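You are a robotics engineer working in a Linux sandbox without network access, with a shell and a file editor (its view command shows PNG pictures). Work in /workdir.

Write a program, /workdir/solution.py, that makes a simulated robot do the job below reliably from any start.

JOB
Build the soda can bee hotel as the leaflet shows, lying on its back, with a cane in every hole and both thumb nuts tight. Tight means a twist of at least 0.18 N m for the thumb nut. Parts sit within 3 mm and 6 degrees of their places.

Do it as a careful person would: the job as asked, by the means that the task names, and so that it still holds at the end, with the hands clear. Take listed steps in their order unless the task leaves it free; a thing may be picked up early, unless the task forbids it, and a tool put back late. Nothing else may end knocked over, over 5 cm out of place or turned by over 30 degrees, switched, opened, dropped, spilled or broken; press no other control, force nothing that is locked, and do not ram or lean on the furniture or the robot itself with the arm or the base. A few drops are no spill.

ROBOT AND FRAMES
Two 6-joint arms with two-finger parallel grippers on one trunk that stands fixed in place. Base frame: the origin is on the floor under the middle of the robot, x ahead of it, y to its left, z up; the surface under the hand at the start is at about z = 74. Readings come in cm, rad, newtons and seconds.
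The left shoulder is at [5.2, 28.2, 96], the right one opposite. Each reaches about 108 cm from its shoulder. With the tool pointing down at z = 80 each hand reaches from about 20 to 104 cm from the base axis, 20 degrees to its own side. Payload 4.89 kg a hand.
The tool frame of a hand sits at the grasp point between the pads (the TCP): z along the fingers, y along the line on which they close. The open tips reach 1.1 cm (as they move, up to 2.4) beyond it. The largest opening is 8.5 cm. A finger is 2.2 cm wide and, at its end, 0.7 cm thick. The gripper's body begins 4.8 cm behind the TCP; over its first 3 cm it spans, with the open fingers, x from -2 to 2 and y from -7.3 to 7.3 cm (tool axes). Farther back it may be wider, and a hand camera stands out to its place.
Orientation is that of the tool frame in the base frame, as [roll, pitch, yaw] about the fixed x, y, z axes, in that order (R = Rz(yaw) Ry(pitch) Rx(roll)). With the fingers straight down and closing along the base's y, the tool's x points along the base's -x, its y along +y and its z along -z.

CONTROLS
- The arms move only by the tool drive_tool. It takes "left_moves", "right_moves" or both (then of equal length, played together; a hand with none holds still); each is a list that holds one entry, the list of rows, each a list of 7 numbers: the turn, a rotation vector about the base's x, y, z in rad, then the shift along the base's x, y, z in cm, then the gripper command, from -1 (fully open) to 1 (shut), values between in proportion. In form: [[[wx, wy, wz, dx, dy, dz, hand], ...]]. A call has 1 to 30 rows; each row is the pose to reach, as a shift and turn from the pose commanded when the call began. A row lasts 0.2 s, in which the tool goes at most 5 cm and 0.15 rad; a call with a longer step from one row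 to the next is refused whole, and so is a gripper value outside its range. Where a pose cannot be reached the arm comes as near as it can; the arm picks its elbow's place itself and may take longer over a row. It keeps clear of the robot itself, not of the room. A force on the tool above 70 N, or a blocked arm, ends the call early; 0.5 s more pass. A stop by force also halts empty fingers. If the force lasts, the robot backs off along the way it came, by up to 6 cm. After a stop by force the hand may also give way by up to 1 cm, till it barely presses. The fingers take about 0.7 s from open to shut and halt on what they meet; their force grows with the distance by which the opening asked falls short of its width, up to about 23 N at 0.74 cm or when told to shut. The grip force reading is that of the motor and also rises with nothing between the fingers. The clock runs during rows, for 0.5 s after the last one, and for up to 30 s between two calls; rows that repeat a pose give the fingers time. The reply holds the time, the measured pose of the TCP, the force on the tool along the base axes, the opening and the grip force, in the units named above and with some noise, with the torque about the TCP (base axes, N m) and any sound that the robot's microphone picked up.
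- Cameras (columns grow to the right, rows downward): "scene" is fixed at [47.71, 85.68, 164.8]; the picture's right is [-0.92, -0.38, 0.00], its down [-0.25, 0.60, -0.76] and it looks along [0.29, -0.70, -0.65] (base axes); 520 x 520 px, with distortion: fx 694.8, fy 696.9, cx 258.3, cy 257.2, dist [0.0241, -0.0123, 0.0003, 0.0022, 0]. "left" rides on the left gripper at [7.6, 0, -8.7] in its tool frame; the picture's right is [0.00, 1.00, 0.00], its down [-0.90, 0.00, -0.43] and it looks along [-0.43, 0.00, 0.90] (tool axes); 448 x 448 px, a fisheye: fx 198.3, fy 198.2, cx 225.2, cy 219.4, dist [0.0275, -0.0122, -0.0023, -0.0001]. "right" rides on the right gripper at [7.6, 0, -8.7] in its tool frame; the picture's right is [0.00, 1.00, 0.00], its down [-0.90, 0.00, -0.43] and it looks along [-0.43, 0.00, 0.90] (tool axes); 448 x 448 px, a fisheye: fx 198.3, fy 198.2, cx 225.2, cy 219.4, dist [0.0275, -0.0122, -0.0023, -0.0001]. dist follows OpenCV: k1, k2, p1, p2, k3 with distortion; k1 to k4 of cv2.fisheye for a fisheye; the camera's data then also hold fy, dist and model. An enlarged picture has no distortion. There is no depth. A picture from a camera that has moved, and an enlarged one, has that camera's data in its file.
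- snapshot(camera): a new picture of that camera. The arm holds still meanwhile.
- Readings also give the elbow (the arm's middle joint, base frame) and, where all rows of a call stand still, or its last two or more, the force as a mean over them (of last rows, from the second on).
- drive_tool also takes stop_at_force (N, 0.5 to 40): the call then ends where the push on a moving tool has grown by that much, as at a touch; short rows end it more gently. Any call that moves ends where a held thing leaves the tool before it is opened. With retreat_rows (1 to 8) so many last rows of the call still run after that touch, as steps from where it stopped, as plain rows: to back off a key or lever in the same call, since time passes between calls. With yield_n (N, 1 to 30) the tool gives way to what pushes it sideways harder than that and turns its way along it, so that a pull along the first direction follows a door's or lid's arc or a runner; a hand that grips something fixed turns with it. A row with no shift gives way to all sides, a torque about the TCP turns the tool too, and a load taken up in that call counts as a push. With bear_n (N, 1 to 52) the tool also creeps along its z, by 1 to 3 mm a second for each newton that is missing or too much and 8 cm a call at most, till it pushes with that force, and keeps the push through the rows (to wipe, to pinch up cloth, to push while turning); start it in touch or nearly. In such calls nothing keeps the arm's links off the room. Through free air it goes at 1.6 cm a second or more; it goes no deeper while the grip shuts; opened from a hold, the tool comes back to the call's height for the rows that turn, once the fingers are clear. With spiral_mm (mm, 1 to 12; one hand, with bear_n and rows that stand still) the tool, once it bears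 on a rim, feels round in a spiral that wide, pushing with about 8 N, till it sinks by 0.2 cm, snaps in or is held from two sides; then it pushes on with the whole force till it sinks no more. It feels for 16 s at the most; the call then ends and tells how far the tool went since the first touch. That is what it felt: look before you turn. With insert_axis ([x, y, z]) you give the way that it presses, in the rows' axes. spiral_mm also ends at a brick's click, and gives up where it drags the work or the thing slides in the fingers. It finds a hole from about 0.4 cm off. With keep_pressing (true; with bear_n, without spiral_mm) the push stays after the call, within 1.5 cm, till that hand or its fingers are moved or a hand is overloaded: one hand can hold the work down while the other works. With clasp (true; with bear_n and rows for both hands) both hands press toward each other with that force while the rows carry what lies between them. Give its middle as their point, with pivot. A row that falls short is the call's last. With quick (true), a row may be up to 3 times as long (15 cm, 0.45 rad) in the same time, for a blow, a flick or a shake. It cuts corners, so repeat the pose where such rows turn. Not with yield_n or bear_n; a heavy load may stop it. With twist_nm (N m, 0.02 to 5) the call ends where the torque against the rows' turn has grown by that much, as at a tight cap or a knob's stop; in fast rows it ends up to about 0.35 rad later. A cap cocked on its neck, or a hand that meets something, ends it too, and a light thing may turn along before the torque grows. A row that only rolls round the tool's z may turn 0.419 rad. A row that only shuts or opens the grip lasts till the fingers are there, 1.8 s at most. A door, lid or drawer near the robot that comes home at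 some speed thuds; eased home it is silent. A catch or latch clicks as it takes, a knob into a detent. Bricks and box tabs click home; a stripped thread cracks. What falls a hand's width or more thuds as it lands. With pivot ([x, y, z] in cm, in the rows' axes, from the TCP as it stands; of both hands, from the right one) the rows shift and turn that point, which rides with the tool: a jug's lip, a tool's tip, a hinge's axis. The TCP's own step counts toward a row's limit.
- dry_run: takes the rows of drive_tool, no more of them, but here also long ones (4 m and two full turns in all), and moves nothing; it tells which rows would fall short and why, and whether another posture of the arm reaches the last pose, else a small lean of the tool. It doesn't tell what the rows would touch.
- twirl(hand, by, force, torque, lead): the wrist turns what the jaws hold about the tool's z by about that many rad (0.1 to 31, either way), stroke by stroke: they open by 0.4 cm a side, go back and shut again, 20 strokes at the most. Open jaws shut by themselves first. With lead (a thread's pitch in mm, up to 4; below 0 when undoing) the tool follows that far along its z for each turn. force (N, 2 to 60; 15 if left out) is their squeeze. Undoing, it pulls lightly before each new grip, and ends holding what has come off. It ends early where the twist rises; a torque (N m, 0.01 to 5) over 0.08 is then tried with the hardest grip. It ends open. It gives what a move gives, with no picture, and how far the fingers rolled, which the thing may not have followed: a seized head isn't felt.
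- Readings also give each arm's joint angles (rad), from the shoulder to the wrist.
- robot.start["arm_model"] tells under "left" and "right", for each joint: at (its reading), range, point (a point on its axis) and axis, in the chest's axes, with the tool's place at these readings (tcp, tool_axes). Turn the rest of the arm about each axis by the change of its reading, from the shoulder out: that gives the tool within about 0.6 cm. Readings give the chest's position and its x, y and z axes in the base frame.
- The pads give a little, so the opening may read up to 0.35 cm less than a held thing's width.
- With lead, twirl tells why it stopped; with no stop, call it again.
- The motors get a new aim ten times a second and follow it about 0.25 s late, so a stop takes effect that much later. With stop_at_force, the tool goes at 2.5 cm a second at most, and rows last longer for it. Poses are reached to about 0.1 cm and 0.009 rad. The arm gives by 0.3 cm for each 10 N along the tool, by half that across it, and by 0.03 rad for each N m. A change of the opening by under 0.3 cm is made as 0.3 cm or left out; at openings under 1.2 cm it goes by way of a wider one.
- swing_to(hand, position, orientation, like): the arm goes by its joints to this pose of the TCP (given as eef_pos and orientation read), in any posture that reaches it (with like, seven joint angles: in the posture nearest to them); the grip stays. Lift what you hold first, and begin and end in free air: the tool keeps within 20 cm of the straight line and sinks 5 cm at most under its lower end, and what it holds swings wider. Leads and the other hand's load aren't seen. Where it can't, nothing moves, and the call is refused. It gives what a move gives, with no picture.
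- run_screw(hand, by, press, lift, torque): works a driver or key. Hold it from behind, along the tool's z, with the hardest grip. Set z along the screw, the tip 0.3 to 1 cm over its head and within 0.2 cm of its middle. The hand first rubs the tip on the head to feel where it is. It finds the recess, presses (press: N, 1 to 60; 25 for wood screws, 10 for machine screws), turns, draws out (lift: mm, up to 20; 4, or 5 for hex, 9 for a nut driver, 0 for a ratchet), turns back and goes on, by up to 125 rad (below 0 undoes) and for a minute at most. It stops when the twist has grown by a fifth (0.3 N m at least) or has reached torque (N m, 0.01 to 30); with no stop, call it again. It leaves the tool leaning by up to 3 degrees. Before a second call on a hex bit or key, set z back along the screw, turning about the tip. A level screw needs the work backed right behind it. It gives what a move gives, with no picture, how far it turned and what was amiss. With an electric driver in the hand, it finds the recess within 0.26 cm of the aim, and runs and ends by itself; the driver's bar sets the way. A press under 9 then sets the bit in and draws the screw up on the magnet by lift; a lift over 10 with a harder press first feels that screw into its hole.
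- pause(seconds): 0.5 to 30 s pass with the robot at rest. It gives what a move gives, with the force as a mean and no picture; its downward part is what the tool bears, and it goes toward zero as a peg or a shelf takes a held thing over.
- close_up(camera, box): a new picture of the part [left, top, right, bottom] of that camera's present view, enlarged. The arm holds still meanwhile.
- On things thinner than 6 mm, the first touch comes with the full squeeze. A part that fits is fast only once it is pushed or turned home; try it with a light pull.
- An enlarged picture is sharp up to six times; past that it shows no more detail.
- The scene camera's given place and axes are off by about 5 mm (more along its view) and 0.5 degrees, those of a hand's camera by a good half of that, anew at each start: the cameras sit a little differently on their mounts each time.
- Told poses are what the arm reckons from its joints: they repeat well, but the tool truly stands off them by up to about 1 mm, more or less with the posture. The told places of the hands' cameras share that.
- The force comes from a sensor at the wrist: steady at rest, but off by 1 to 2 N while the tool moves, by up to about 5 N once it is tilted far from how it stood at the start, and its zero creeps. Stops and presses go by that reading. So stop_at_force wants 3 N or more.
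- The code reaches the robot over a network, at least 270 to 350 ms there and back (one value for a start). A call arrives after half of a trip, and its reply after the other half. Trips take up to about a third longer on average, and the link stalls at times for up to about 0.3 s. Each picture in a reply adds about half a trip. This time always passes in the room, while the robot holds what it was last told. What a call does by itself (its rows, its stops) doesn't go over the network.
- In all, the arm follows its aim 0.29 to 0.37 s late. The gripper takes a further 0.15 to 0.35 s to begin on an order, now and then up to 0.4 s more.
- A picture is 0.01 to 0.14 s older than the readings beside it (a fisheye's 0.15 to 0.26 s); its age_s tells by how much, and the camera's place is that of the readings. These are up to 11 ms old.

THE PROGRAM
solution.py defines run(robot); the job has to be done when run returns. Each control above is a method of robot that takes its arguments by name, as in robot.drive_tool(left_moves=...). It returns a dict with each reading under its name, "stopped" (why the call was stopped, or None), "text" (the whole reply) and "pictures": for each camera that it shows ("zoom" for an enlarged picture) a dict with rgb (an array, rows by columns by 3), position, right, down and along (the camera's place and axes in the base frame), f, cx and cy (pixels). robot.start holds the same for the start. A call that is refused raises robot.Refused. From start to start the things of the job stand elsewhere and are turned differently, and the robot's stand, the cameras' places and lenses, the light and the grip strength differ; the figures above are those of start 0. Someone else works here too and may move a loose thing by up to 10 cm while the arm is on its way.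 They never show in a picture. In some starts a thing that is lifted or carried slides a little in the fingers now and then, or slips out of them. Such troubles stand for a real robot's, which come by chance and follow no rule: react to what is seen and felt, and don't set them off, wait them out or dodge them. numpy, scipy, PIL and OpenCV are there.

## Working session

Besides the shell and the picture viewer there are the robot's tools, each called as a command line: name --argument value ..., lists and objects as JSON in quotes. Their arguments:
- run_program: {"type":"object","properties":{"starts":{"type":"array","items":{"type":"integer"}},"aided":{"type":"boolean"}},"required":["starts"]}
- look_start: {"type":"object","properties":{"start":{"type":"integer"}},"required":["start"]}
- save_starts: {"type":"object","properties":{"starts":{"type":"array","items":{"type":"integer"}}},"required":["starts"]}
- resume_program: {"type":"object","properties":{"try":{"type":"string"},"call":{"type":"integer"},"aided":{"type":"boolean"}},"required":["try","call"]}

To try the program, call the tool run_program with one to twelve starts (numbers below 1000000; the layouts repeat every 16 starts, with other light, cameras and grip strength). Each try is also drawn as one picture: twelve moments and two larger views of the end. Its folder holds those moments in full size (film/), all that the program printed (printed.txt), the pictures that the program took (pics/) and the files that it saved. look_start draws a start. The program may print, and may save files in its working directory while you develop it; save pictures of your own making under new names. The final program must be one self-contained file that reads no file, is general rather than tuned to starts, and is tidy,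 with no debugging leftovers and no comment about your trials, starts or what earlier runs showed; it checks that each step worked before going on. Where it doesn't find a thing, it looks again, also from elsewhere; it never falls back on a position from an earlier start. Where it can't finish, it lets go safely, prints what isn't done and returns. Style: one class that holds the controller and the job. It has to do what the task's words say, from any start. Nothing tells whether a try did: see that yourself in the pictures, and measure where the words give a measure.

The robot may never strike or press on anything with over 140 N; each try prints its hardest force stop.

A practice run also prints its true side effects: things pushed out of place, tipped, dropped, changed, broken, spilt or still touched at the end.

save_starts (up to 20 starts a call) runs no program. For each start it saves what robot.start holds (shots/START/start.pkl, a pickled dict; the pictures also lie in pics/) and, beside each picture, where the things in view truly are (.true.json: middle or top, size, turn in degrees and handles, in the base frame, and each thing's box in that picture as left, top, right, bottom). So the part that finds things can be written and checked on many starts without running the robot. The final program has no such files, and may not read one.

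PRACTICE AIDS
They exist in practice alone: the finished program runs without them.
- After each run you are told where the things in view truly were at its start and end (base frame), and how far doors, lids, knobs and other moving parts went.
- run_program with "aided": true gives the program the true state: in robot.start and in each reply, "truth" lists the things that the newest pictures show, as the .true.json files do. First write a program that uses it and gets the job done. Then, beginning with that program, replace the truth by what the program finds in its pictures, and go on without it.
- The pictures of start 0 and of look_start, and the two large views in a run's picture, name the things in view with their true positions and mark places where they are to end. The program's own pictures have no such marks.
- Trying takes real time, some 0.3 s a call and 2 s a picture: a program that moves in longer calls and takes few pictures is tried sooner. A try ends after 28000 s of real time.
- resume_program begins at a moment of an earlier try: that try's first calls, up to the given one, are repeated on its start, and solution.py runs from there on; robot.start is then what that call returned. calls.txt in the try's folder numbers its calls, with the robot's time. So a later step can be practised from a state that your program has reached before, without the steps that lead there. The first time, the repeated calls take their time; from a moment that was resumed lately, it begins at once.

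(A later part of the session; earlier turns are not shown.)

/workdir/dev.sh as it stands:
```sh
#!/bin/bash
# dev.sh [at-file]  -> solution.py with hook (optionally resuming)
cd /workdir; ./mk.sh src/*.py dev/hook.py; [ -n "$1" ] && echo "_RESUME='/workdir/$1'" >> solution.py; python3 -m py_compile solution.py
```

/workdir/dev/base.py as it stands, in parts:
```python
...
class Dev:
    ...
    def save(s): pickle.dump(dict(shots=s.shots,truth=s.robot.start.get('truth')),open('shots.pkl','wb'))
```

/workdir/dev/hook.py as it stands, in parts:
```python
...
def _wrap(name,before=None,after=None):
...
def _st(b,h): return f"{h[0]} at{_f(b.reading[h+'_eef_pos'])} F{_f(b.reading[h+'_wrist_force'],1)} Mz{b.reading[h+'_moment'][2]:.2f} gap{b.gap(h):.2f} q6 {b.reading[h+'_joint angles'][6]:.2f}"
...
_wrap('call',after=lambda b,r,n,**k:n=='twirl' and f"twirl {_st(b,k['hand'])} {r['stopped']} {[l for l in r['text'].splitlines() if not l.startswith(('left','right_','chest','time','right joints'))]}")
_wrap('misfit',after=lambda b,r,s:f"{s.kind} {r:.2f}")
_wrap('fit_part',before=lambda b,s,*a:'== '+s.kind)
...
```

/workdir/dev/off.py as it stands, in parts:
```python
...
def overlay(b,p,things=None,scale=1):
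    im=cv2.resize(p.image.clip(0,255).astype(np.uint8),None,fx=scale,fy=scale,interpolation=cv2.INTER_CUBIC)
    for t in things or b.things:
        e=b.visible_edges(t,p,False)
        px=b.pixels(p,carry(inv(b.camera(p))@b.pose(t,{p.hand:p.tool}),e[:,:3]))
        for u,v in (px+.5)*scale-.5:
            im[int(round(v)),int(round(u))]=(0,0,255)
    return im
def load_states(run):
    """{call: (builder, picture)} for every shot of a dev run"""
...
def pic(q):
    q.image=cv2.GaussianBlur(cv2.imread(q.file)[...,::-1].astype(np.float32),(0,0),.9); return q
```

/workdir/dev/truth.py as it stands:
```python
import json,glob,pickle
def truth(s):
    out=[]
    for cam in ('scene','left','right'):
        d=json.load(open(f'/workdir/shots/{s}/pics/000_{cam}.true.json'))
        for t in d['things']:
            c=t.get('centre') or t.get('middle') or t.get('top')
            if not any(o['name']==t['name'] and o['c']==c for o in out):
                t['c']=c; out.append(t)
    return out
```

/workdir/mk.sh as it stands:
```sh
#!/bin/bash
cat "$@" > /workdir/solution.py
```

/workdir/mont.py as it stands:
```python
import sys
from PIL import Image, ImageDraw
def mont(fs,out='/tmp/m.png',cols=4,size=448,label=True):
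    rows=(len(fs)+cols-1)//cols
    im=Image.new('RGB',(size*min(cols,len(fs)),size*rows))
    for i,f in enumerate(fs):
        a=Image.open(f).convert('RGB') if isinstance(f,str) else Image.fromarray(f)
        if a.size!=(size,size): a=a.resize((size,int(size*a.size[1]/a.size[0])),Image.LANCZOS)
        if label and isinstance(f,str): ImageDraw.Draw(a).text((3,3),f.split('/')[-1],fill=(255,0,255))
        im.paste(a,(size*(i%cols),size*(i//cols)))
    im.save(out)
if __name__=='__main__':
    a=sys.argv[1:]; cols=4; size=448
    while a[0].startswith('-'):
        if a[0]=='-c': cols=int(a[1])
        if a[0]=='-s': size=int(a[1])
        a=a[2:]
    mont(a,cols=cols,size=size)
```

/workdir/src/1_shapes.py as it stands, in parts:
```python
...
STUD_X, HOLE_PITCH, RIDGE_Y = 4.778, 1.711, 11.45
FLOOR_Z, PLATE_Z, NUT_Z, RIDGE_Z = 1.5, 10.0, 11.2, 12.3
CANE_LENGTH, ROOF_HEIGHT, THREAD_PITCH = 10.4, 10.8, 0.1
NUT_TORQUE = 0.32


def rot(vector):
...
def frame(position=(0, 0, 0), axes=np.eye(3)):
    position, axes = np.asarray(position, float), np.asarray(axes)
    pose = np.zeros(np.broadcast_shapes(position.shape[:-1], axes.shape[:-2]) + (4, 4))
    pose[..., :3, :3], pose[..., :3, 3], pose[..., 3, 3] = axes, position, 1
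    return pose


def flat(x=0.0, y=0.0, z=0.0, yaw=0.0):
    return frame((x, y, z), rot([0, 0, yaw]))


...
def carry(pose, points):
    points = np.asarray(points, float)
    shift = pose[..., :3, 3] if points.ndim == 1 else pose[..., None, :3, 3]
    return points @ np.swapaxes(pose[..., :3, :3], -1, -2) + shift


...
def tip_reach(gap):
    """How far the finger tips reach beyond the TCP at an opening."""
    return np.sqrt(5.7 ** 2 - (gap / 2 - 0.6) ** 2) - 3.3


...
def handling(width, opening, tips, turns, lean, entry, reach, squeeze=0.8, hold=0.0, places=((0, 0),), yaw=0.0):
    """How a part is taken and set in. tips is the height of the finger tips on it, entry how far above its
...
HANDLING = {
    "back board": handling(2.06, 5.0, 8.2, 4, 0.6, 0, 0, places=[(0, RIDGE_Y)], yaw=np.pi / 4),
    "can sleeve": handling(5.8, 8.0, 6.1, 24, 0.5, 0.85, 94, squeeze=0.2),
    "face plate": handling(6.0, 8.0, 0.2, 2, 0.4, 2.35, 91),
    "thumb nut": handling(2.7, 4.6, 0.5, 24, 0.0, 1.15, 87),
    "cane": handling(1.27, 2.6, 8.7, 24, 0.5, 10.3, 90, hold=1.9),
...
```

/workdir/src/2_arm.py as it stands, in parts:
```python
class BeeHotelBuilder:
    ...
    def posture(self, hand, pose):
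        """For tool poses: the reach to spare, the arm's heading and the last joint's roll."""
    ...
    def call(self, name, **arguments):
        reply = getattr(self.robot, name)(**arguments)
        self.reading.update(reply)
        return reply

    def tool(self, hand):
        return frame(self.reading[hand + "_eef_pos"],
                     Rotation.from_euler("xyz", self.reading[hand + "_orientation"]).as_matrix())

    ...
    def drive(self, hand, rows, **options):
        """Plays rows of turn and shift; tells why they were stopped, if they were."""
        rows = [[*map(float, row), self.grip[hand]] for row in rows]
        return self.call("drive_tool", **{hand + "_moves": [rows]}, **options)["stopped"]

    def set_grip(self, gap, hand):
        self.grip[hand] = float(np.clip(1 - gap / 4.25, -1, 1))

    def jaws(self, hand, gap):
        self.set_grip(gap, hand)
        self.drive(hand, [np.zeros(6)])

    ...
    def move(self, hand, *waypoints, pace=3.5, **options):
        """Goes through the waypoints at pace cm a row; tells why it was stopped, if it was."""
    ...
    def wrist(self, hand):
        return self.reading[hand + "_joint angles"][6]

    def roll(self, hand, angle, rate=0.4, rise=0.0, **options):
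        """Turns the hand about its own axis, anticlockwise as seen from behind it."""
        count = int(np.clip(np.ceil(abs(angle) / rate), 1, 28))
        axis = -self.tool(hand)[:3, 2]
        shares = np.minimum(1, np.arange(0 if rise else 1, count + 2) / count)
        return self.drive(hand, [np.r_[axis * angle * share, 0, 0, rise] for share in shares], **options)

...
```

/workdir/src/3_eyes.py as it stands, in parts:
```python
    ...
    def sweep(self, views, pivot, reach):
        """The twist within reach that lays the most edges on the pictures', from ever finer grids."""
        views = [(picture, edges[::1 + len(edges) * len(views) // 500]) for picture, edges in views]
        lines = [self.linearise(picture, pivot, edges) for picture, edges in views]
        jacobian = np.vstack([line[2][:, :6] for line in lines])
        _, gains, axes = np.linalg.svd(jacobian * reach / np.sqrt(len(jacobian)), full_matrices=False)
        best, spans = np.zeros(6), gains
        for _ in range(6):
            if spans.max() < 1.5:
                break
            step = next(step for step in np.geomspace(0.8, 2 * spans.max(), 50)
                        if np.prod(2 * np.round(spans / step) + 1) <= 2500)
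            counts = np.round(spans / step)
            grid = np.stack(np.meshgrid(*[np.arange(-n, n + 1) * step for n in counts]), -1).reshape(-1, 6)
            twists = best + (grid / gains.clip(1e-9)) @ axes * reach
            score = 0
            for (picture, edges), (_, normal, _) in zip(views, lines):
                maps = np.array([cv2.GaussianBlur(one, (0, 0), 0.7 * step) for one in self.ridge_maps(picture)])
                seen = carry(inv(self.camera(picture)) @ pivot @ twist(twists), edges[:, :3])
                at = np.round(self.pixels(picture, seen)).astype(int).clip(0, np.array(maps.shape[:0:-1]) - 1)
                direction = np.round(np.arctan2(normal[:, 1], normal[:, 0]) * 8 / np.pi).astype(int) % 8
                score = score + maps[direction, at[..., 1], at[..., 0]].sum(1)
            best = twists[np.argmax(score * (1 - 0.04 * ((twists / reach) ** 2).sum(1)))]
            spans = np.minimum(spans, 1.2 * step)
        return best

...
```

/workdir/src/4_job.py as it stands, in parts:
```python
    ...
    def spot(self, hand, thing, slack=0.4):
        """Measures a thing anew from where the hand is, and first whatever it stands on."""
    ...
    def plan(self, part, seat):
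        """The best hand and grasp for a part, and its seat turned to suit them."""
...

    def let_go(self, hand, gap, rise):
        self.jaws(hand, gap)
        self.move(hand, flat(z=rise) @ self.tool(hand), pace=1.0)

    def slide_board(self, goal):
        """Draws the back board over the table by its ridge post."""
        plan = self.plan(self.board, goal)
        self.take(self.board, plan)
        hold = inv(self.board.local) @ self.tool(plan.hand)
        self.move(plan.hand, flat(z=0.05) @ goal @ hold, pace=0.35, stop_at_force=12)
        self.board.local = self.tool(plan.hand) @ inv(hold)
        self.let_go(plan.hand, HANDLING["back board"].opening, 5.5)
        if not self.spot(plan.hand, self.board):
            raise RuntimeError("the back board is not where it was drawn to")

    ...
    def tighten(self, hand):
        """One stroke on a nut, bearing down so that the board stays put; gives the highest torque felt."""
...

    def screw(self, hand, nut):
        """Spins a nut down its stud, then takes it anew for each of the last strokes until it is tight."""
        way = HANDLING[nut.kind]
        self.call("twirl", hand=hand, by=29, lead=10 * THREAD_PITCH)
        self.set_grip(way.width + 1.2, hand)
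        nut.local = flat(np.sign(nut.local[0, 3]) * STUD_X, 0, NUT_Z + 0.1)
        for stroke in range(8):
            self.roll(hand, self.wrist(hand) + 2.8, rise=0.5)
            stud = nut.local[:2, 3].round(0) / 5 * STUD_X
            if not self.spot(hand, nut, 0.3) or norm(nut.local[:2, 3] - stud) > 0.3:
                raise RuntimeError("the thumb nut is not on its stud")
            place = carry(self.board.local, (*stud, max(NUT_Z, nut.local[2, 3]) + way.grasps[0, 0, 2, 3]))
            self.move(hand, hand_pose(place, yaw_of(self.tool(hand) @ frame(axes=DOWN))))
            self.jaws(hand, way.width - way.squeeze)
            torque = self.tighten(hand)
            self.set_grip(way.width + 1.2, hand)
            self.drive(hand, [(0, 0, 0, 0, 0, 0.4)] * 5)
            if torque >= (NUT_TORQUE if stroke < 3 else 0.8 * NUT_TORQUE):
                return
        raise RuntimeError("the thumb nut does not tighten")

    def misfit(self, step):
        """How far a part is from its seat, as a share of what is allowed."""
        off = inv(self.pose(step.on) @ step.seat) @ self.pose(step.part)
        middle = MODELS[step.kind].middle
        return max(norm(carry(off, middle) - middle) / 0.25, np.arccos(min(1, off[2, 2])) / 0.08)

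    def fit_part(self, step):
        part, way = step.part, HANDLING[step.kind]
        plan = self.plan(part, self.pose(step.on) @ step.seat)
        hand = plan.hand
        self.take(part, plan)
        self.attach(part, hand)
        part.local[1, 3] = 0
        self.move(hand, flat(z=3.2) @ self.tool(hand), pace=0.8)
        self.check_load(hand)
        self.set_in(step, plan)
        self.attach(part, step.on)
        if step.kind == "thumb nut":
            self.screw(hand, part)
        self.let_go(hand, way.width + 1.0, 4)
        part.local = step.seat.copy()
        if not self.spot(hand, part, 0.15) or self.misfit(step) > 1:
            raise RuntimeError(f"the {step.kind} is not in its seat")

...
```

```bash
cd /workdir; python3 - <<'E'
s=open('src/4_job.py').read()
old=s[s.index('    def screw('):s.index('    def misfit(')]
new='''    def spin(self, hand, angle):
        """Turns a loose nut by an angle, then opens, winds back by a full stroke and grips it again."""
        way, axis = HANDLING["thumb nut"], self.tool(hand)[:3, 2]
        ahead = np.linspace(0, angle, 1 + int(np.ceil(angle / 0.415)))
        back = np.linspace(angle, angle - STROKE, 14)
        sink = THREAD_PITCH * angle / (2 * np.pi)
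        turns = [(turn, way.width - way.squeeze) for turn in ahead] + [(turn, way.width + 1.1) for turn in back]
        turns.append((back[-1], way.width - way.squeeze))
        self.call("drive_tool", **{hand + "_moves": [[[*map(float, axis * turn), 0, 0, -sink, 1 - gap / 4.25]
                                                      for turn, gap in turns]]})

    def screw(self, hand, nut):
        """Spins a nut most of the way down its stud, then takes it anew for each stroke until it is tight."""
        way, stud = HANDLING[nut.kind], np.array([np.sign(nut.local[0, 3]) * STUD_X, 0])
        for _ in range(6):
            self.spin(hand, min(STROKE, max(0.3, STROKE / 2 - self.wrist(hand))) if _ == 0 else STROKE)
        for stroke in range(9):
            self.jaws(hand, way.width + 1.2)
            self.roll(hand, self.wrist(hand) + 2.8, rise=0.8)
            nut.local = flat(*stud, NUT_Z + 0.1)
            if not self.spot(hand, nut, 0.3) or norm(nut.local[:2, 3] - stud) > 0.3:
                raise RuntimeError("the thumb nut is not on its stud")
            place = carry(self.board.local, (*stud, NUT_Z + 0.3 + way.grasps[0, 0, 2, 3]))
            self.move(hand, frame(place - self.tool(hand)[:3, 3]) @ self.tool(hand))
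            self.jaws(hand, way.width - way.squeeze)
            torque = self.tighten(hand)
            self.set_grip(way.width + 1.2, hand)
            self.drive(hand, [(0, 0, 0, 0, 0, 0.5)] * 4)
            if torque >= (NUT_TORQUE if stroke < 3 else 0.8 * NUT_TORQUE):
                return
        raise RuntimeError("the thumb nut does not tighten")

'''
new=new.replace('''        for _ in range(6):
            self.spin(hand, min(STROKE, max(0.3, STROKE / 2 - self.wrist(hand))) if _ == 0 else STROKE)
''','''        first = float(np.clip(STROKE / 2 - self.wrist(hand), 0.1, STROKE))
        for angle in [first] + [STROKE] * 5:
            self.spin(hand, angle)
''').replace('''        for stroke in range(9):
            self.jaws(hand, way.width + 1.2)
''','''        self.jaws(hand, way.width + 1.2)
        for stroke in range(9):
''')
s=s.replace(old,new)
s=s.replace("""            self.screw(hand, part)
        self.let_go(hand, way.width + 1.0, 4)
""","""            self.screw(hand, part)
        else:
            self.jaws(hand, way.width + 1.0)
        self.rise(hand, 4)
""").replace("""    def let_go(self, hand, gap, rise):
        self.jaws(hand, gap)
        self.move(hand, flat(z=rise) @ self.tool(hand), pace=1.0)
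""","""    def rise(self, hand, height):
        self.move(hand, flat(z=height) @ self.tool(hand), pace=1.2)
""").replace("""        self.let_go(plan.hand, HANDLING["back board"].opening, 5.5)
""","""        self.jaws(plan.hand, HANDLING["back board"].opening)
        self.rise(plan.hand, 5.5)
""").replace("        self.move(hand, flat(z=3.2) @ self.tool(hand), pace=0.8)\n","        self.rise(hand, 3.2)\n")
open('src/4_job.py','w').write(s)
s=open('src/2_arm.py').read()
s=s.replace("""        return self.reading[hand + "_joint angles"][6]
""",'''        """How far the last joint has turned from its middle, clockwise as seen from behind the hand."""
        return -self.posture(hand, self.tool(hand))[2]
''')
open('src/2_arm.py','w').write(s)
s=open('src/1_shapes.py').read()
s=s.replace("NUT_TORQUE = 0.32\n","NUT_TORQUE = 0.32\nSTROKE = 12 * np.pi / 7                    # twelve of a thumb nut's fourteen flats\n")
s=s.replace("** 2) - 3.3","** 2) - 3.2").replace("handling(2.7, 4.6, 0.5,","handling(2.7, 4.6, 0.45,")
open('src/1_shapes.py','w').write(s)
s=open('dev/hook.py').read()
s=s.replace("_wrap('misfit'","_wrap('spin',after=lambda b,r,h,a:f\"{a:.1f} {_st(b,h)} {b.reading['stopped'] or ''}\")\n_wrap('misfit'")
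open('dev/hook.py','w').write(s)
E
./dev.sh
```

```text
(no output)
```

run_program --starts '[10,3,9,1]' --aided true

```text
start 10: the program ran to its end; ended at 489 s after 219 calls; force stops 0; side effects: none; picture: runs/017_start10/film.png
truly, at the start (base frame, cm): back board middle [76.3, -3.5, 80.2], turned -177.0 degrees; lined can sleeve middle [65.6, 17.9, 78.2], turned -111.0 degrees; drilled face plate middle [69.7, -22.7, 74.6], turned -162.0 degrees; roof board middle [86.3, -25.7, 79.9], turned -80.0 degrees; roof board middle [91.2, -24.8, 79.9], turned -80.0 degrees; bamboo cane middle [73.2, 21.2, 79.7], turned -65.0 degrees; bamboo cane middle [74.7, 18.0, 79.7], turned -65.0 degrees; bamboo cane middle [76.2, 14.8, 79.7], turned -65.0 degrees; bamboo cane middle [77.6, 11.7, 79.7], turned -65.0 degrees; bamboo cane middle [77.6, 21.3, 79.7], turned -65.0 degrees; bamboo cane middle [79.1, 18.1, 79.7], turned -65.0 degrees; bamboo cane middle [80.5, 14.9, 79.7], turned -65.0 degrees; thumb nut middle [62.8, -9.1, 74.7], turned 116.0 degrees; thumb nut middle [69.5, -33.8, 74.7], turned -11.0 degrees; cane holder middle [77.2, 17.3, 75.5], turned -65.0 degrees; address label middle [69.5, -46.5, 81.5], turned -90.0 degrees
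truly, at the end (base frame, cm): back board middle [76.6, -3.4, 80.2], turned -179.0 degrees; lined can sleeve middle [76.5, 0.7, 79.7], turned -125.0 degrees; drilled face plate middle [76.6, 0.6, 84.6], turned -179.0 degrees; roof board middle [86.3, -25.7, 79.9], turned -80.0 degrees; roof board middle [91.2, -24.8, 79.9], turned -80.0 degrees; bamboo cane middle [76.4, 0.6, 81.1], turned -46.0 degrees; bamboo cane middle [74.7, 18.0, 79.7], turned -65.0 degrees; bamboo cane middle [76.2, 14.8, 79.7], turned -65.0 degrees; bamboo cane middle [77.6, 11.7, 79.7], turned -65.0 degrees; bamboo cane middle [77.6, 21.3, 79.7], turned -65.0 degrees; bamboo cane middle [79.1, 18.1, 79.7], turned -65.0 degrees; bamboo cane middle [80.5, 14.9, 79.7], turned -65.0 degrees; thumb nut middle [81.4, 0.7, 85.9], turned 110.0 degrees; thumb nut middle [71.8, 0.5, 85.9], turned 100.0 degrees; cane holder middle [77.2, 17.3, 75.5], turned -65.0 degrees; address label middle [69.5, -46.5, 81.5], turned -90.0 degrees
~~~~~~~~~~^^^^^^
  File "solution.py", line 1144, in g
    try: r=f(b,*a,**k)
           ~^^^^^^^^^^
  File "solution.py", line 1089, in fit_part
    raise RuntimeError(f"the {step.kind} is not in its seat")
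RuntimeError: the cane is not in its seat

done 4 cpu 19

start 3: the program ran to its end; ended at 462 s after 202 calls; force stops 0; side effects: hotel cane0 is still touched; picture: runs/017_start3/film.png
truly, at the start (base frame, cm): back board middle [83.1, 1.7, 80.2], turned -79.0 degrees; lined can sleeve middle [68.3, 26.2, 78.2], turned 101.0 degrees; drilled face plate middle [77.5, -18.2, 74.6], turned -86.0 degrees; roof board middle [87.4, -22.3, 79.9], turned -105.0 degrees; roof board middle [92.3, -23.5, 79.9], turned -105.0 degrees; bamboo cane middle [78.9, 27.4, 79.7], turned -109.0 degrees; bamboo cane middle [77.7, 24.1, 79.7], turned -109.0 degrees; bamboo cane middle [76.6, 20.7, 79.7], turned -109.0 degrees; bamboo cane middle [75.5, 17.4, 79.7], turned -109.0 degrees; bamboo cane middle [82.1, 24.4, 79.7], turned -109.0 degrees; bamboo cane middle [80.9, 21.1, 79.7], turned -109.0 degrees; bamboo cane middle [79.8, 17.8, 79.7], turned -109.0 degrees; thumb nut middle [70.4, -13.5, 74.7], turned -23.0 degrees; thumb nut middle [79.9, -30.9, 74.7], turned -28.0 degrees; address label middle [74.5, -41.5, 81.5], turned -90.0 degrees; label feeder middle [77.1, -41.5, 77.7], turned -90.0 degrees
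truly, at the end (base frame, cm): back board middle [83.4, 1.9, 80.2], turned -80.0 degrees; lined can sleeve middle [79.4, 1.3, 79.7], turned 53.0 degrees; drilled face plate middle [79.5, 1.2, 84.6], turned -80.0 degrees; roof board middle [87.4, -22.3, 79.9], turned -105.0 degrees; roof board middle [92.3, -23.5, 79.9], turned -105.0 degrees; bamboo cane middle [79.5, 1.2, 93.1], turned 175.0 degrees; bamboo cane middle [77.7, 24.1, 79.7], turned -109.0 degrees; bamboo cane middle [76.6, 20.7, 79.7], turned -109.0 degrees; bamboo cane middle [75.5, 17.4, 79.7], turned -109.0 degrees; bamboo cane middle [82.1, 24.4, 79.7], turned -109.0 degrees; bamboo cane middle [80.9, 21.1, 79.7], turned -109.0 degrees; bamboo cane middle [79.8, 17.8, 79.7], turned -109.0 degrees; thumb nut middle [80.3, -3.5, 85.9], turned -22.0 degrees; thumb nut middle [78.6, 6.0, 85.9], turned -92.0 degrees; cane holder middle [79.1, 21.8, 75.5], turned -109.0 degrees; bee hotel leaflet middle [107.1, 5.1, 87.3], turned -90.0 degrees
^^
  File "solution.py", line 988, in set_in
    self.sight(hand, step)
    ~~~~~~~~~~^^^^^^^^^^^^
  File "solution.py", line 970, in sight
    raise RuntimeError("the back board is not where it was")
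RuntimeError: the back board is not where it was

done 4 cpu 18

start 9: the program ran to its end; ended at 596 s after 301 calls; force stops 0; side effects: none; picture: runs/017_start9/film.png
truly, at the start (base frame, cm): back board middle [73.3, -2.0, 80.2], turned 26.0 degrees; lined can sleeve middle [63.0, -16.6, 78.2], turned -26.0 degrees; drilled face plate middle [88.4, -27.8, 74.6], turned 120.0 degrees; roof board middle [92.6, -18.7, 79.9], turned -32.0 degrees; roof board middle [95.3, -14.5, 79.9], turned -32.0 degrees; bamboo cane middle [58.0, 19.4, 79.7], turned -43.0 degrees; bamboo cane middle [60.6, 17.0, 79.7], turned -43.0 degrees; bamboo cane middle [63.2, 14.6, 79.7], turned -43.0 degrees; bamboo cane middle [65.7, 12.2, 79.7], turned -43.0 degrees; bamboo cane middle [62.0, 21.1, 79.7], turned -43.0 degrees; bamboo cane middle [64.6, 18.7, 79.7], turned -43.0 degrees; bamboo cane middle [67.2, 16.4, 79.7], turned -43.0 degrees; thumb nut middle [75.5, -21.3, 74.7], turned -124.0 degrees; thumb nut middle [80.8, -32.9, 74.7], turned 141.0 degrees; cane holder middle [63.2, 17.3, 75.5], turned -43.0 degrees
truly, at the end (base frame, cm): back board middle [74.1, -1.1, 80.2], turned 25.0 degrees; lined can sleeve middle [75.8, -4.7, 79.7], turned -30.0 degrees; drilled face plate middle [75.8, -4.7, 84.6], turned -156.0 degrees; roof board middle [92.6, -18.7, 79.9], turned -32.0 degrees; roof board middle [95.3, -14.5, 79.9], turned -32.0 degrees; bamboo cane middle [75.7, -4.7, 81.1], turned -49.0 degrees; bamboo cane middle [60.6, 17.0, 79.7], turned -43.0 degrees; bamboo cane middle [63.2, 14.6, 79.7], turned -43.0 degrees; bamboo cane middle [65.7, 12.2, 79.7], turned -43.0 degrees; bamboo cane middle [62.0, 21.1, 79.7],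 turned -43.0 degrees; bamboo cane middle [64.6, 18.7, 79.7], turned -43.0 degrees; bamboo cane middle [67.2, 16.4, 79.7], turned -43.0 degrees; thumb nut middle [80.2, -2.6, 85.9], turned -85.0 degrees; thumb nut middle [71.5, -6.7, 85.9], turned 132.0 degrees; bee hotel leaflet middle [91.1, 14.9, 87.3], turned -41.0 degrees; board holder middle [93.9, -16.6, 75.2], turned -32.0 degrees
~~~~~~~~~~^^^^^^
  File "solution.py", line 1144, in g
    try: r=f(b,*a,**k)
           ~^^^^^^^^^^
  File "solution.py", line 1089, in fit_part
    raise RuntimeError(f"the {step.kind} is not in its seat")
RuntimeError: the cane is not in its seat

done 4 cpu 20

start 1: the program ran to its end; ended at 262 s after 134 calls; force stops 0; side effects: none; picture: runs/017_start1/film.png
truly, at the start (base frame, cm): back board middle [89.7, -2.8, 80.2], turned -94.0 degrees; lined can sleeve middle [71.5, -0.7, 78.2], turned -75.0 degrees; drilled face plate middle [73.4, -14.2, 74.6], turned 79.0 degrees; roof board middle [87.7, -26.4, 79.9], turned -77.0 degrees; roof board middle [92.5, -25.2, 79.9], turned -77.0 degrees; bamboo cane middle [77.8, 21.2, 79.7], turned -72.0 degrees; bamboo cane middle [78.9, 17.9, 79.7], turned -72.0 degrees; bamboo cane middle [80.0, 14.5, 79.7], turned -72.0 degrees; bamboo cane middle [81.1, 11.2, 79.7], turned -72.0 degrees; bamboo cane middle [82.2, 20.8, 79.7], turned -72.0 degrees; bamboo cane middle [83.3, 17.5, 79.7], turned -72.0 degrees; bamboo cane middle [84.4, 14.1, 79.7], turned -72.0 degrees; thumb nut middle [68.8, -26.7, 74.7], turned 85.0 degrees; thumb nut middle [77.1, -27.3, 74.7], turned -156.0 degrees; cane holder middle [81.4, 16.8, 75.5], turned -72.0 degrees; address label middle [74.5, -46.5, 81.5], turned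 -90.0 degrees
truly, at the end (base frame, cm): back board middle [79.6, -6.7, 80.2], turned -86.0 degrees; lined can sleeve middle [75.6, -7.0, 79.7], turned -25.0 degrees; drilled face plate middle [75.6, -7.0, 84.6], turned 94.0 degrees; roof board middle [87.7, -26.4, 79.9], turned -77.0 degrees; roof board middle [92.5, -25.2, 79.9], turned -77.0 degrees; bamboo cane middle [77.8, 21.2, 79.7], turned -72.0 degrees; bamboo cane middle [78.9, 17.9, 79.7], turned -72.0 degrees; bamboo cane middle [80.0, 14.5, 79.7], turned -72.0 degrees; bamboo cane middle [81.1, 11.2, 79.7], turned -72.0 degrees; bamboo cane middle [82.2, 20.8, 79.7], turned -72.0 degrees; bamboo cane middle [83.3, 17.5, 79.7], turned -72.0 degrees; bamboo cane middle [84.4, 14.1, 79.7], turned -72.0 degrees; thumb nut middle [68.8, -26.7, 74.7], turned 85.0 degrees; thumb nut middle [79.8, -19.4, 74.7], turned -153.0 degrees; board holder middle [90.1, -25.8, 75.2], turned -77.0 degrees; label feeder middle [77.1, -46.5, 77.7], turned -90.0 degrees
~~^^^^^^^^^^^^
  File "solution.py", line 1144, in g
    try: r=f(b,*a,**k)
           ~^^^^^^^^^^
  File "solution.py", line 918, in take
    raise RuntimeError(f"the {part.kind} is not where it was")
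RuntimeError: the thumb nut is not where it was

done 2 cpu 16
```

```bash
cd /workdir; for L in runs/017*; do echo $L $(stat -c %y $L/solution.py | cut -c12-19) $(stat -c %y $L/log.txt | cut -c12-19); grep -E 'TROUBLE|misfit|board_goal|plan ' $L/log.txt | cut -c1-110 | tr -s ' ' | tr '\n' ';' | cut -c1-1500; echo; done
```

```text
runs/017_start1 14:00:17 14:03:34
 127.4 c63 plan can sleeve right cost 0.1 lean 11; 186.7 c94 misfit can sleeve 0.68; 186.7 c94 plan face plate right cost 1.0 lean 17; 227.2 c119 misfit face plate 0.35; 227.2 c119 board_goal [-10.0 -4.6] 9 strain 4.4->-7.2; 227.2 c119 plan back board right cost 0.5 lean 34; 253.6 c130 plan thumb nut right cost 0.9 lean 0; 261.0 c134 !! TROUBLE take the thumb nut is not where it was;

runs/017_start10 14:00:17 14:08:41
 77.0 c39 plan can sleeve right cost -0.0 lean 6; 135.7 c70 misfit can sleeve 0.59; 135.7 c70 plan face plate right cost 0.6 lean 11; 173.7 c94 misfit face plate 0.33; 173.7 c94 plan thumb nut left cost 1.0 lean 0; 299.6 c138 misfit thumb nut 0.36; 299.6 c138 plan thumb nut right cost 1.1 lean 0; 434.5 c188 misfit thumb nut 0.41; 434.5 c188 plan cane left cost 0.2 lean 0; 488.2 c219 misfit cane 1.38; 488.2 c219 !! TROUBLE fit_part the cane is not in its seat;

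runs/017_start3 14:00:17 14:07:56
 81.0 c39 plan can sleeve left cost 0.0 lean 6; 134.9 c67 misfit can sleeve 0.58; 134.9 c67 plan face plate right cost 1.2 lean 6; 182.1 c92 misfit face plate 0.25; 182.1 c92 plan thumb nut right cost 1.7 lean 0; 309.7 c141 misfit thumb nut 0.13; 309.7 c141 plan thumb nut right cost 0.7 lean 0; 433.5 c188 misfit thumb nut 0.11; 433.5 c188 plan cane left cost 0.2 lean 0; 460.8 c202 !! TROUBLE set_in the back board is not where it was;

runs/017_start9 14:00:16 14:13:15
 79.3 c39 plan can sleeve right cost -0.0 lean 6; 137.1 c70 misfit can sleeve 0.55; 137.1 c70 plan face plate right cost 0.8 lean 6; 176.0 c91 misfit face plate 0.31; 176.0 c91 plan thumb nut right cost 0.8 lean 0; 364.2 c185 misfit thumb nut 0.26; 364.2 c185 plan thumb nut right cost 0.8 lean 0; 541.6 c272 misfit thumb nut 0.31; 541.6 c272 plan cane left cost 0.2 lean 0; 594.7 c301 misfit cane 2.13; 594.7 c301 !! TROUBLE fit_part the cane is not in its seat;
```

```bash
cd /workdir; sed -n '/== cane/,$p' runs/017_start10/log.txt | cut -c8-140; echo; sed -n '/== cane/,$p' runs/017_start3/log.txt | tail -4| cut -c8-140;  echo; sed -n '/board_goal/,$p' runs/017_start1/log.txt | cut -c8-140; ls runs/017_start10/film; python3 -c "
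from PIL import Image
a=Image.open('runs/017_start10/film.png'); print(a.size); w,h=a.size; a.crop((0,int(h*.55),w,h)).save('/tmp/m.png')"
```

```text
c188  fit_part == cane
c188   plan cane left cost 0.2 lean 0
c188   take 
c192    fit cane holder  0.75 d[-0.10 0.09 0.05] r[0.0 0.0 0.5] err[0.05 -0.05 0.05] tilt0 p 190 191
c192    fit cane  0.92 d[-0.09 0.06 0.16] r[0.2 0.2 0.0] err[-0.05 0.01 0.21] tilt0 p 190 191
c195    fit cane holder  0.72 d[-0.02 0.01 0.00] r[0.0 -0.0 -0.1] err[0.03 -0.04 0.00] tilt0 p 193 194
c195    fit cane  0.88 d[0.01 -0.01 -0.03] r[0.0 0.1 0.0] err[-0.05 0.03 0.13] tilt0 p 193 194
c196    move l at[73.17 21.21 85.82] F[-0.5 0.1 0.3] Mz0.01 gap2.60 q6 -0.50 off[-0.02 0.01 -0.01] 0.4deg 
c197    jaws 0.5 l at[73.17 21.21 85.82] F[-0.4 0.2 0.4] Mz0.02 gap1.28 q6 -0.50 f25.1
c199   fit cane held 0.73 d[-0.14 0.04 -0.10] r[1.1 1.5 -0.0] err[-0.25 0.02 0.04] tilt0 p 198
c199   set_in 
c202    fit cane held 0.77 d[0.12 -0.02 0.03] r[-0.5 -1.5 -0.0] err[-0.17 -0.06 0.09] tilt3 p 200 201
c202    fit back board  0.96 d[0.04 -0.04 0.02] r[0.0 -0.0 0.2] err[0.04 -0.06 -0.01] tilt0 p 200 201
c202    fit face plate  0.97 d[0.01 -0.00 -0.00] r[0.0 -0.0 -0.1] err[0.02 -0.05 -0.03] tilt0 p 200 201
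c203    move l at[76.56 0.68 97.49] F[0.0 0.2 0.5] Mz0.03 gap1.28 q6 0.12 off[-0.04 0.07 -0.04] 0.1deg 
c205    fit cane held 0.83 d[0.03 -0.02 0.11] r[-0.2 -1.2 0.0] err[-0.09 -0.10 0.14] tilt1 p 203 204
c205    fit back board  0.97 d[-0.01 0.03 0.03] r[0.0 -0.0 0.0] err[0.03 -0.03 0.00] tilt0 p 203 204
c205    fit face plate  0.95 d[0.00 -0.00 -0.00] r[0.0 0.0 0.0] err[0.01 -0.02 -0.02] tilt0 p 203 204
c208    fit cane held 0.83 d[-0.05 0.02 0.11] r[-0.1 -0.2 0.0] err[-0.14 -0.05 0.28] tilt1 p 206 207
c208    fit back board  0.96 d[0.01 -0.02 0.04] r[0.0 -0.0 0.0] err[0.04 -0.05 0.01] tilt0 p 206 207
c208    fit face plate  0.94 d[-0.00 0.00 0.00] r[-0.0 -0.0 -0.0] err[0.02 -0.04 -0.00] tilt0 p 206 207
c212    move l at[76.75 0.70 96.15] F[-0.6 0.3 0.6] Mz0.04 gap1.28 q6 0.12 off[0.02 0.07 0.02] 0.1deg 
c214    move l at[76.74 0.63 88.44] F[-1.1 0.5 0.7] Mz0.02 gap1.28 q6 0.12 off[-0.01 -0.01 0.01] 0.1deg 
c215    fit cane held 0.78 d[-0.06 0.04 -0.16] r[1.0 2.6 -0.0] err[0.04 -0.09 0.14] tilt4 p 214
c216   jaws 2.3 l at[76.74 0.63 88.44] F[-0.5 0.2 0.4] Mz0.01 gap2.28 q6 0.12 f0.0
c219   fit back board  0.93 d[0.03 -0.02 0.01] r[0.0 -0.0 -0.2] err[0.07 -0.07 -0.02] tilt0 p 217 218
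c219   fit cane  0.95 d[0.02 0.00 0.34] r[0.0 0.7 -0.0] err[0.29 -0.07 -0.10] tilt3 p 217 218
c219   misfit cane 1.38
c219   !! TROUBLE fit_part the cane is not in its seat

c199   set_in 
c202    fit cane held 0.84 d[-0.02 0.03 0.07] r[-0.1 -0.0 0.0] err[-0.03 0.10 0.15] tilt0 p 200 201
c202    fit back board  0.53 d[-0.01 0.05 0.05] r[-0.0 0.0 -0.1] err[0.02 0.11 0.02] tilt0 p 200 201
c202    !! TROUBLE set_in the back board is not where it was

c119  board_goal [-10.0 -4.6] 9 strain 4.4->-7.2
c119  slide_board 
c119   plan back board right cost 0.5 lean 34
c119   take 
c121    fit back board  0.97 d[0.07 -0.00 -0.00] r[0.0 0.0 -0.1] err[-0.07 0.06 -0.03] tilt0 p 120
c123    fit back board  0.95 d[0.01 0.01 -0.00] r[0.0 0.0 -0.0] err[-0.06 0.07 -0.03] tilt0 p 122
c124    move r at[96.22 -3.97 84.88] F[-0.8 -0.3 -0.6] Mz0.00 gap5.03 q6 -0.44 off[-0.04 0.03 -0.01] 0.3deg 
c125    jaws 1.3 r at[96.22 -3.98 84.88] F[0.0 -0.3 -0.4] Mz-0.01 gap2.07 q6 -0.44 f30.1
c127   move r at[86.31 -6.99 84.88] F[-0.1 0.6 -1.1] Mz-0.09 gap2.07 q6 -0.61 off[0.05 -0.02 -0.02] 0.4deg 
c128   jaws 5.0 r at[86.31 -6.98 84.88] F[-0.4 0.4 -0.9] Mz-0.03 gap5.08 q6 -0.61 f0.0
c130   fit back board  0.94 d[0.00 0.07 0.01] r[0.0 0.0 -0.1] err[-0.02 0.05 -0.02] tilt0 p 129
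c130  fit_part == thumb nut
c130   plan thumb nut right cost 0.9 lean 0
c130   take 
c132    fit thumb nut  0.95 d[0.02 0.04 0.02] r[0.0 -0.0 0.0] err[-0.08 0.04 0.02] tilt0 p 131
c134    fit thumb nut  0.00 d[0.12 -0.00 0.00] r[-0.0 0.0 0.0] err[-2.65 -7.86 0.00] tilt0 p 133
c134    !! TROUBLE take the thumb nut is not where it was
00_0s.png
01_22s.png
02_42s.png
03_69s.png
04_98s.png
05_131s.png
06_159s.png
07_202s.png
08_265s.png
09_329s.png
10_398s.png
11_489s.png
(1280, 1000)
```

View /tmp/m.png

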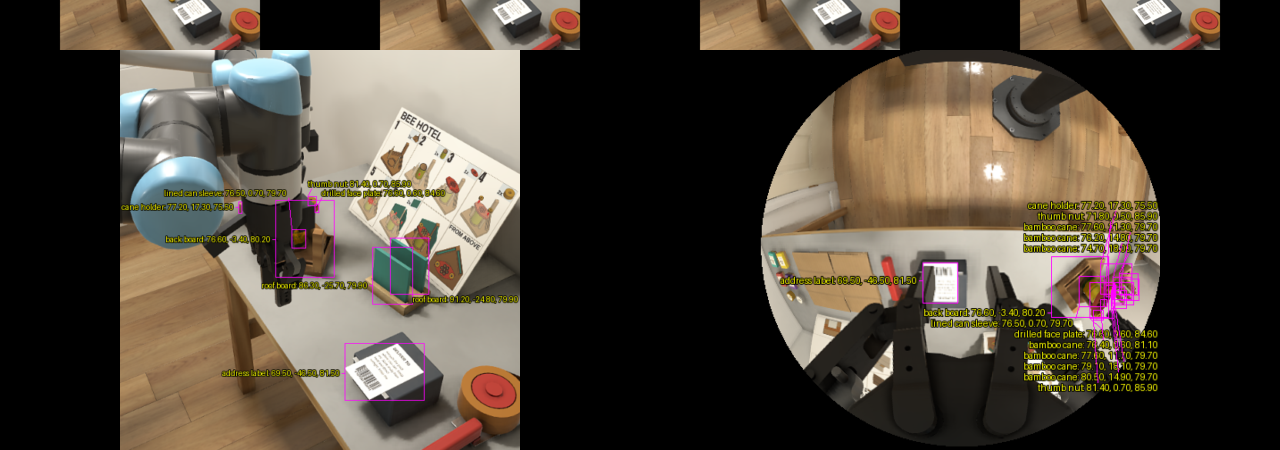

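```bash
cd /workdir; timeout 100 python3 - <<'E'
exec(open('/workdir/dev/off.py').read())
ims=[]
S=load_states('runs/017_start10')
for n in (194,198,207,218):
    b,q=S[n]; nb=S[min(k for k in S if k>n+(n in(193,206,217)))][0] if n<218 else b
    nb.reading=b.reading
    ims.append(overlay(nb,pic(q),[t for t in nb.things if t.kind=='cane'][:1],1))
S=load_states('runs/017_start3')
for n in (200,201):
    b,q=S[n]; ims.append(overlay(b,pic(q),[b.board],1))
mont.mont(ims,cols=3,size=520)
E
```

```text
(no output)
```

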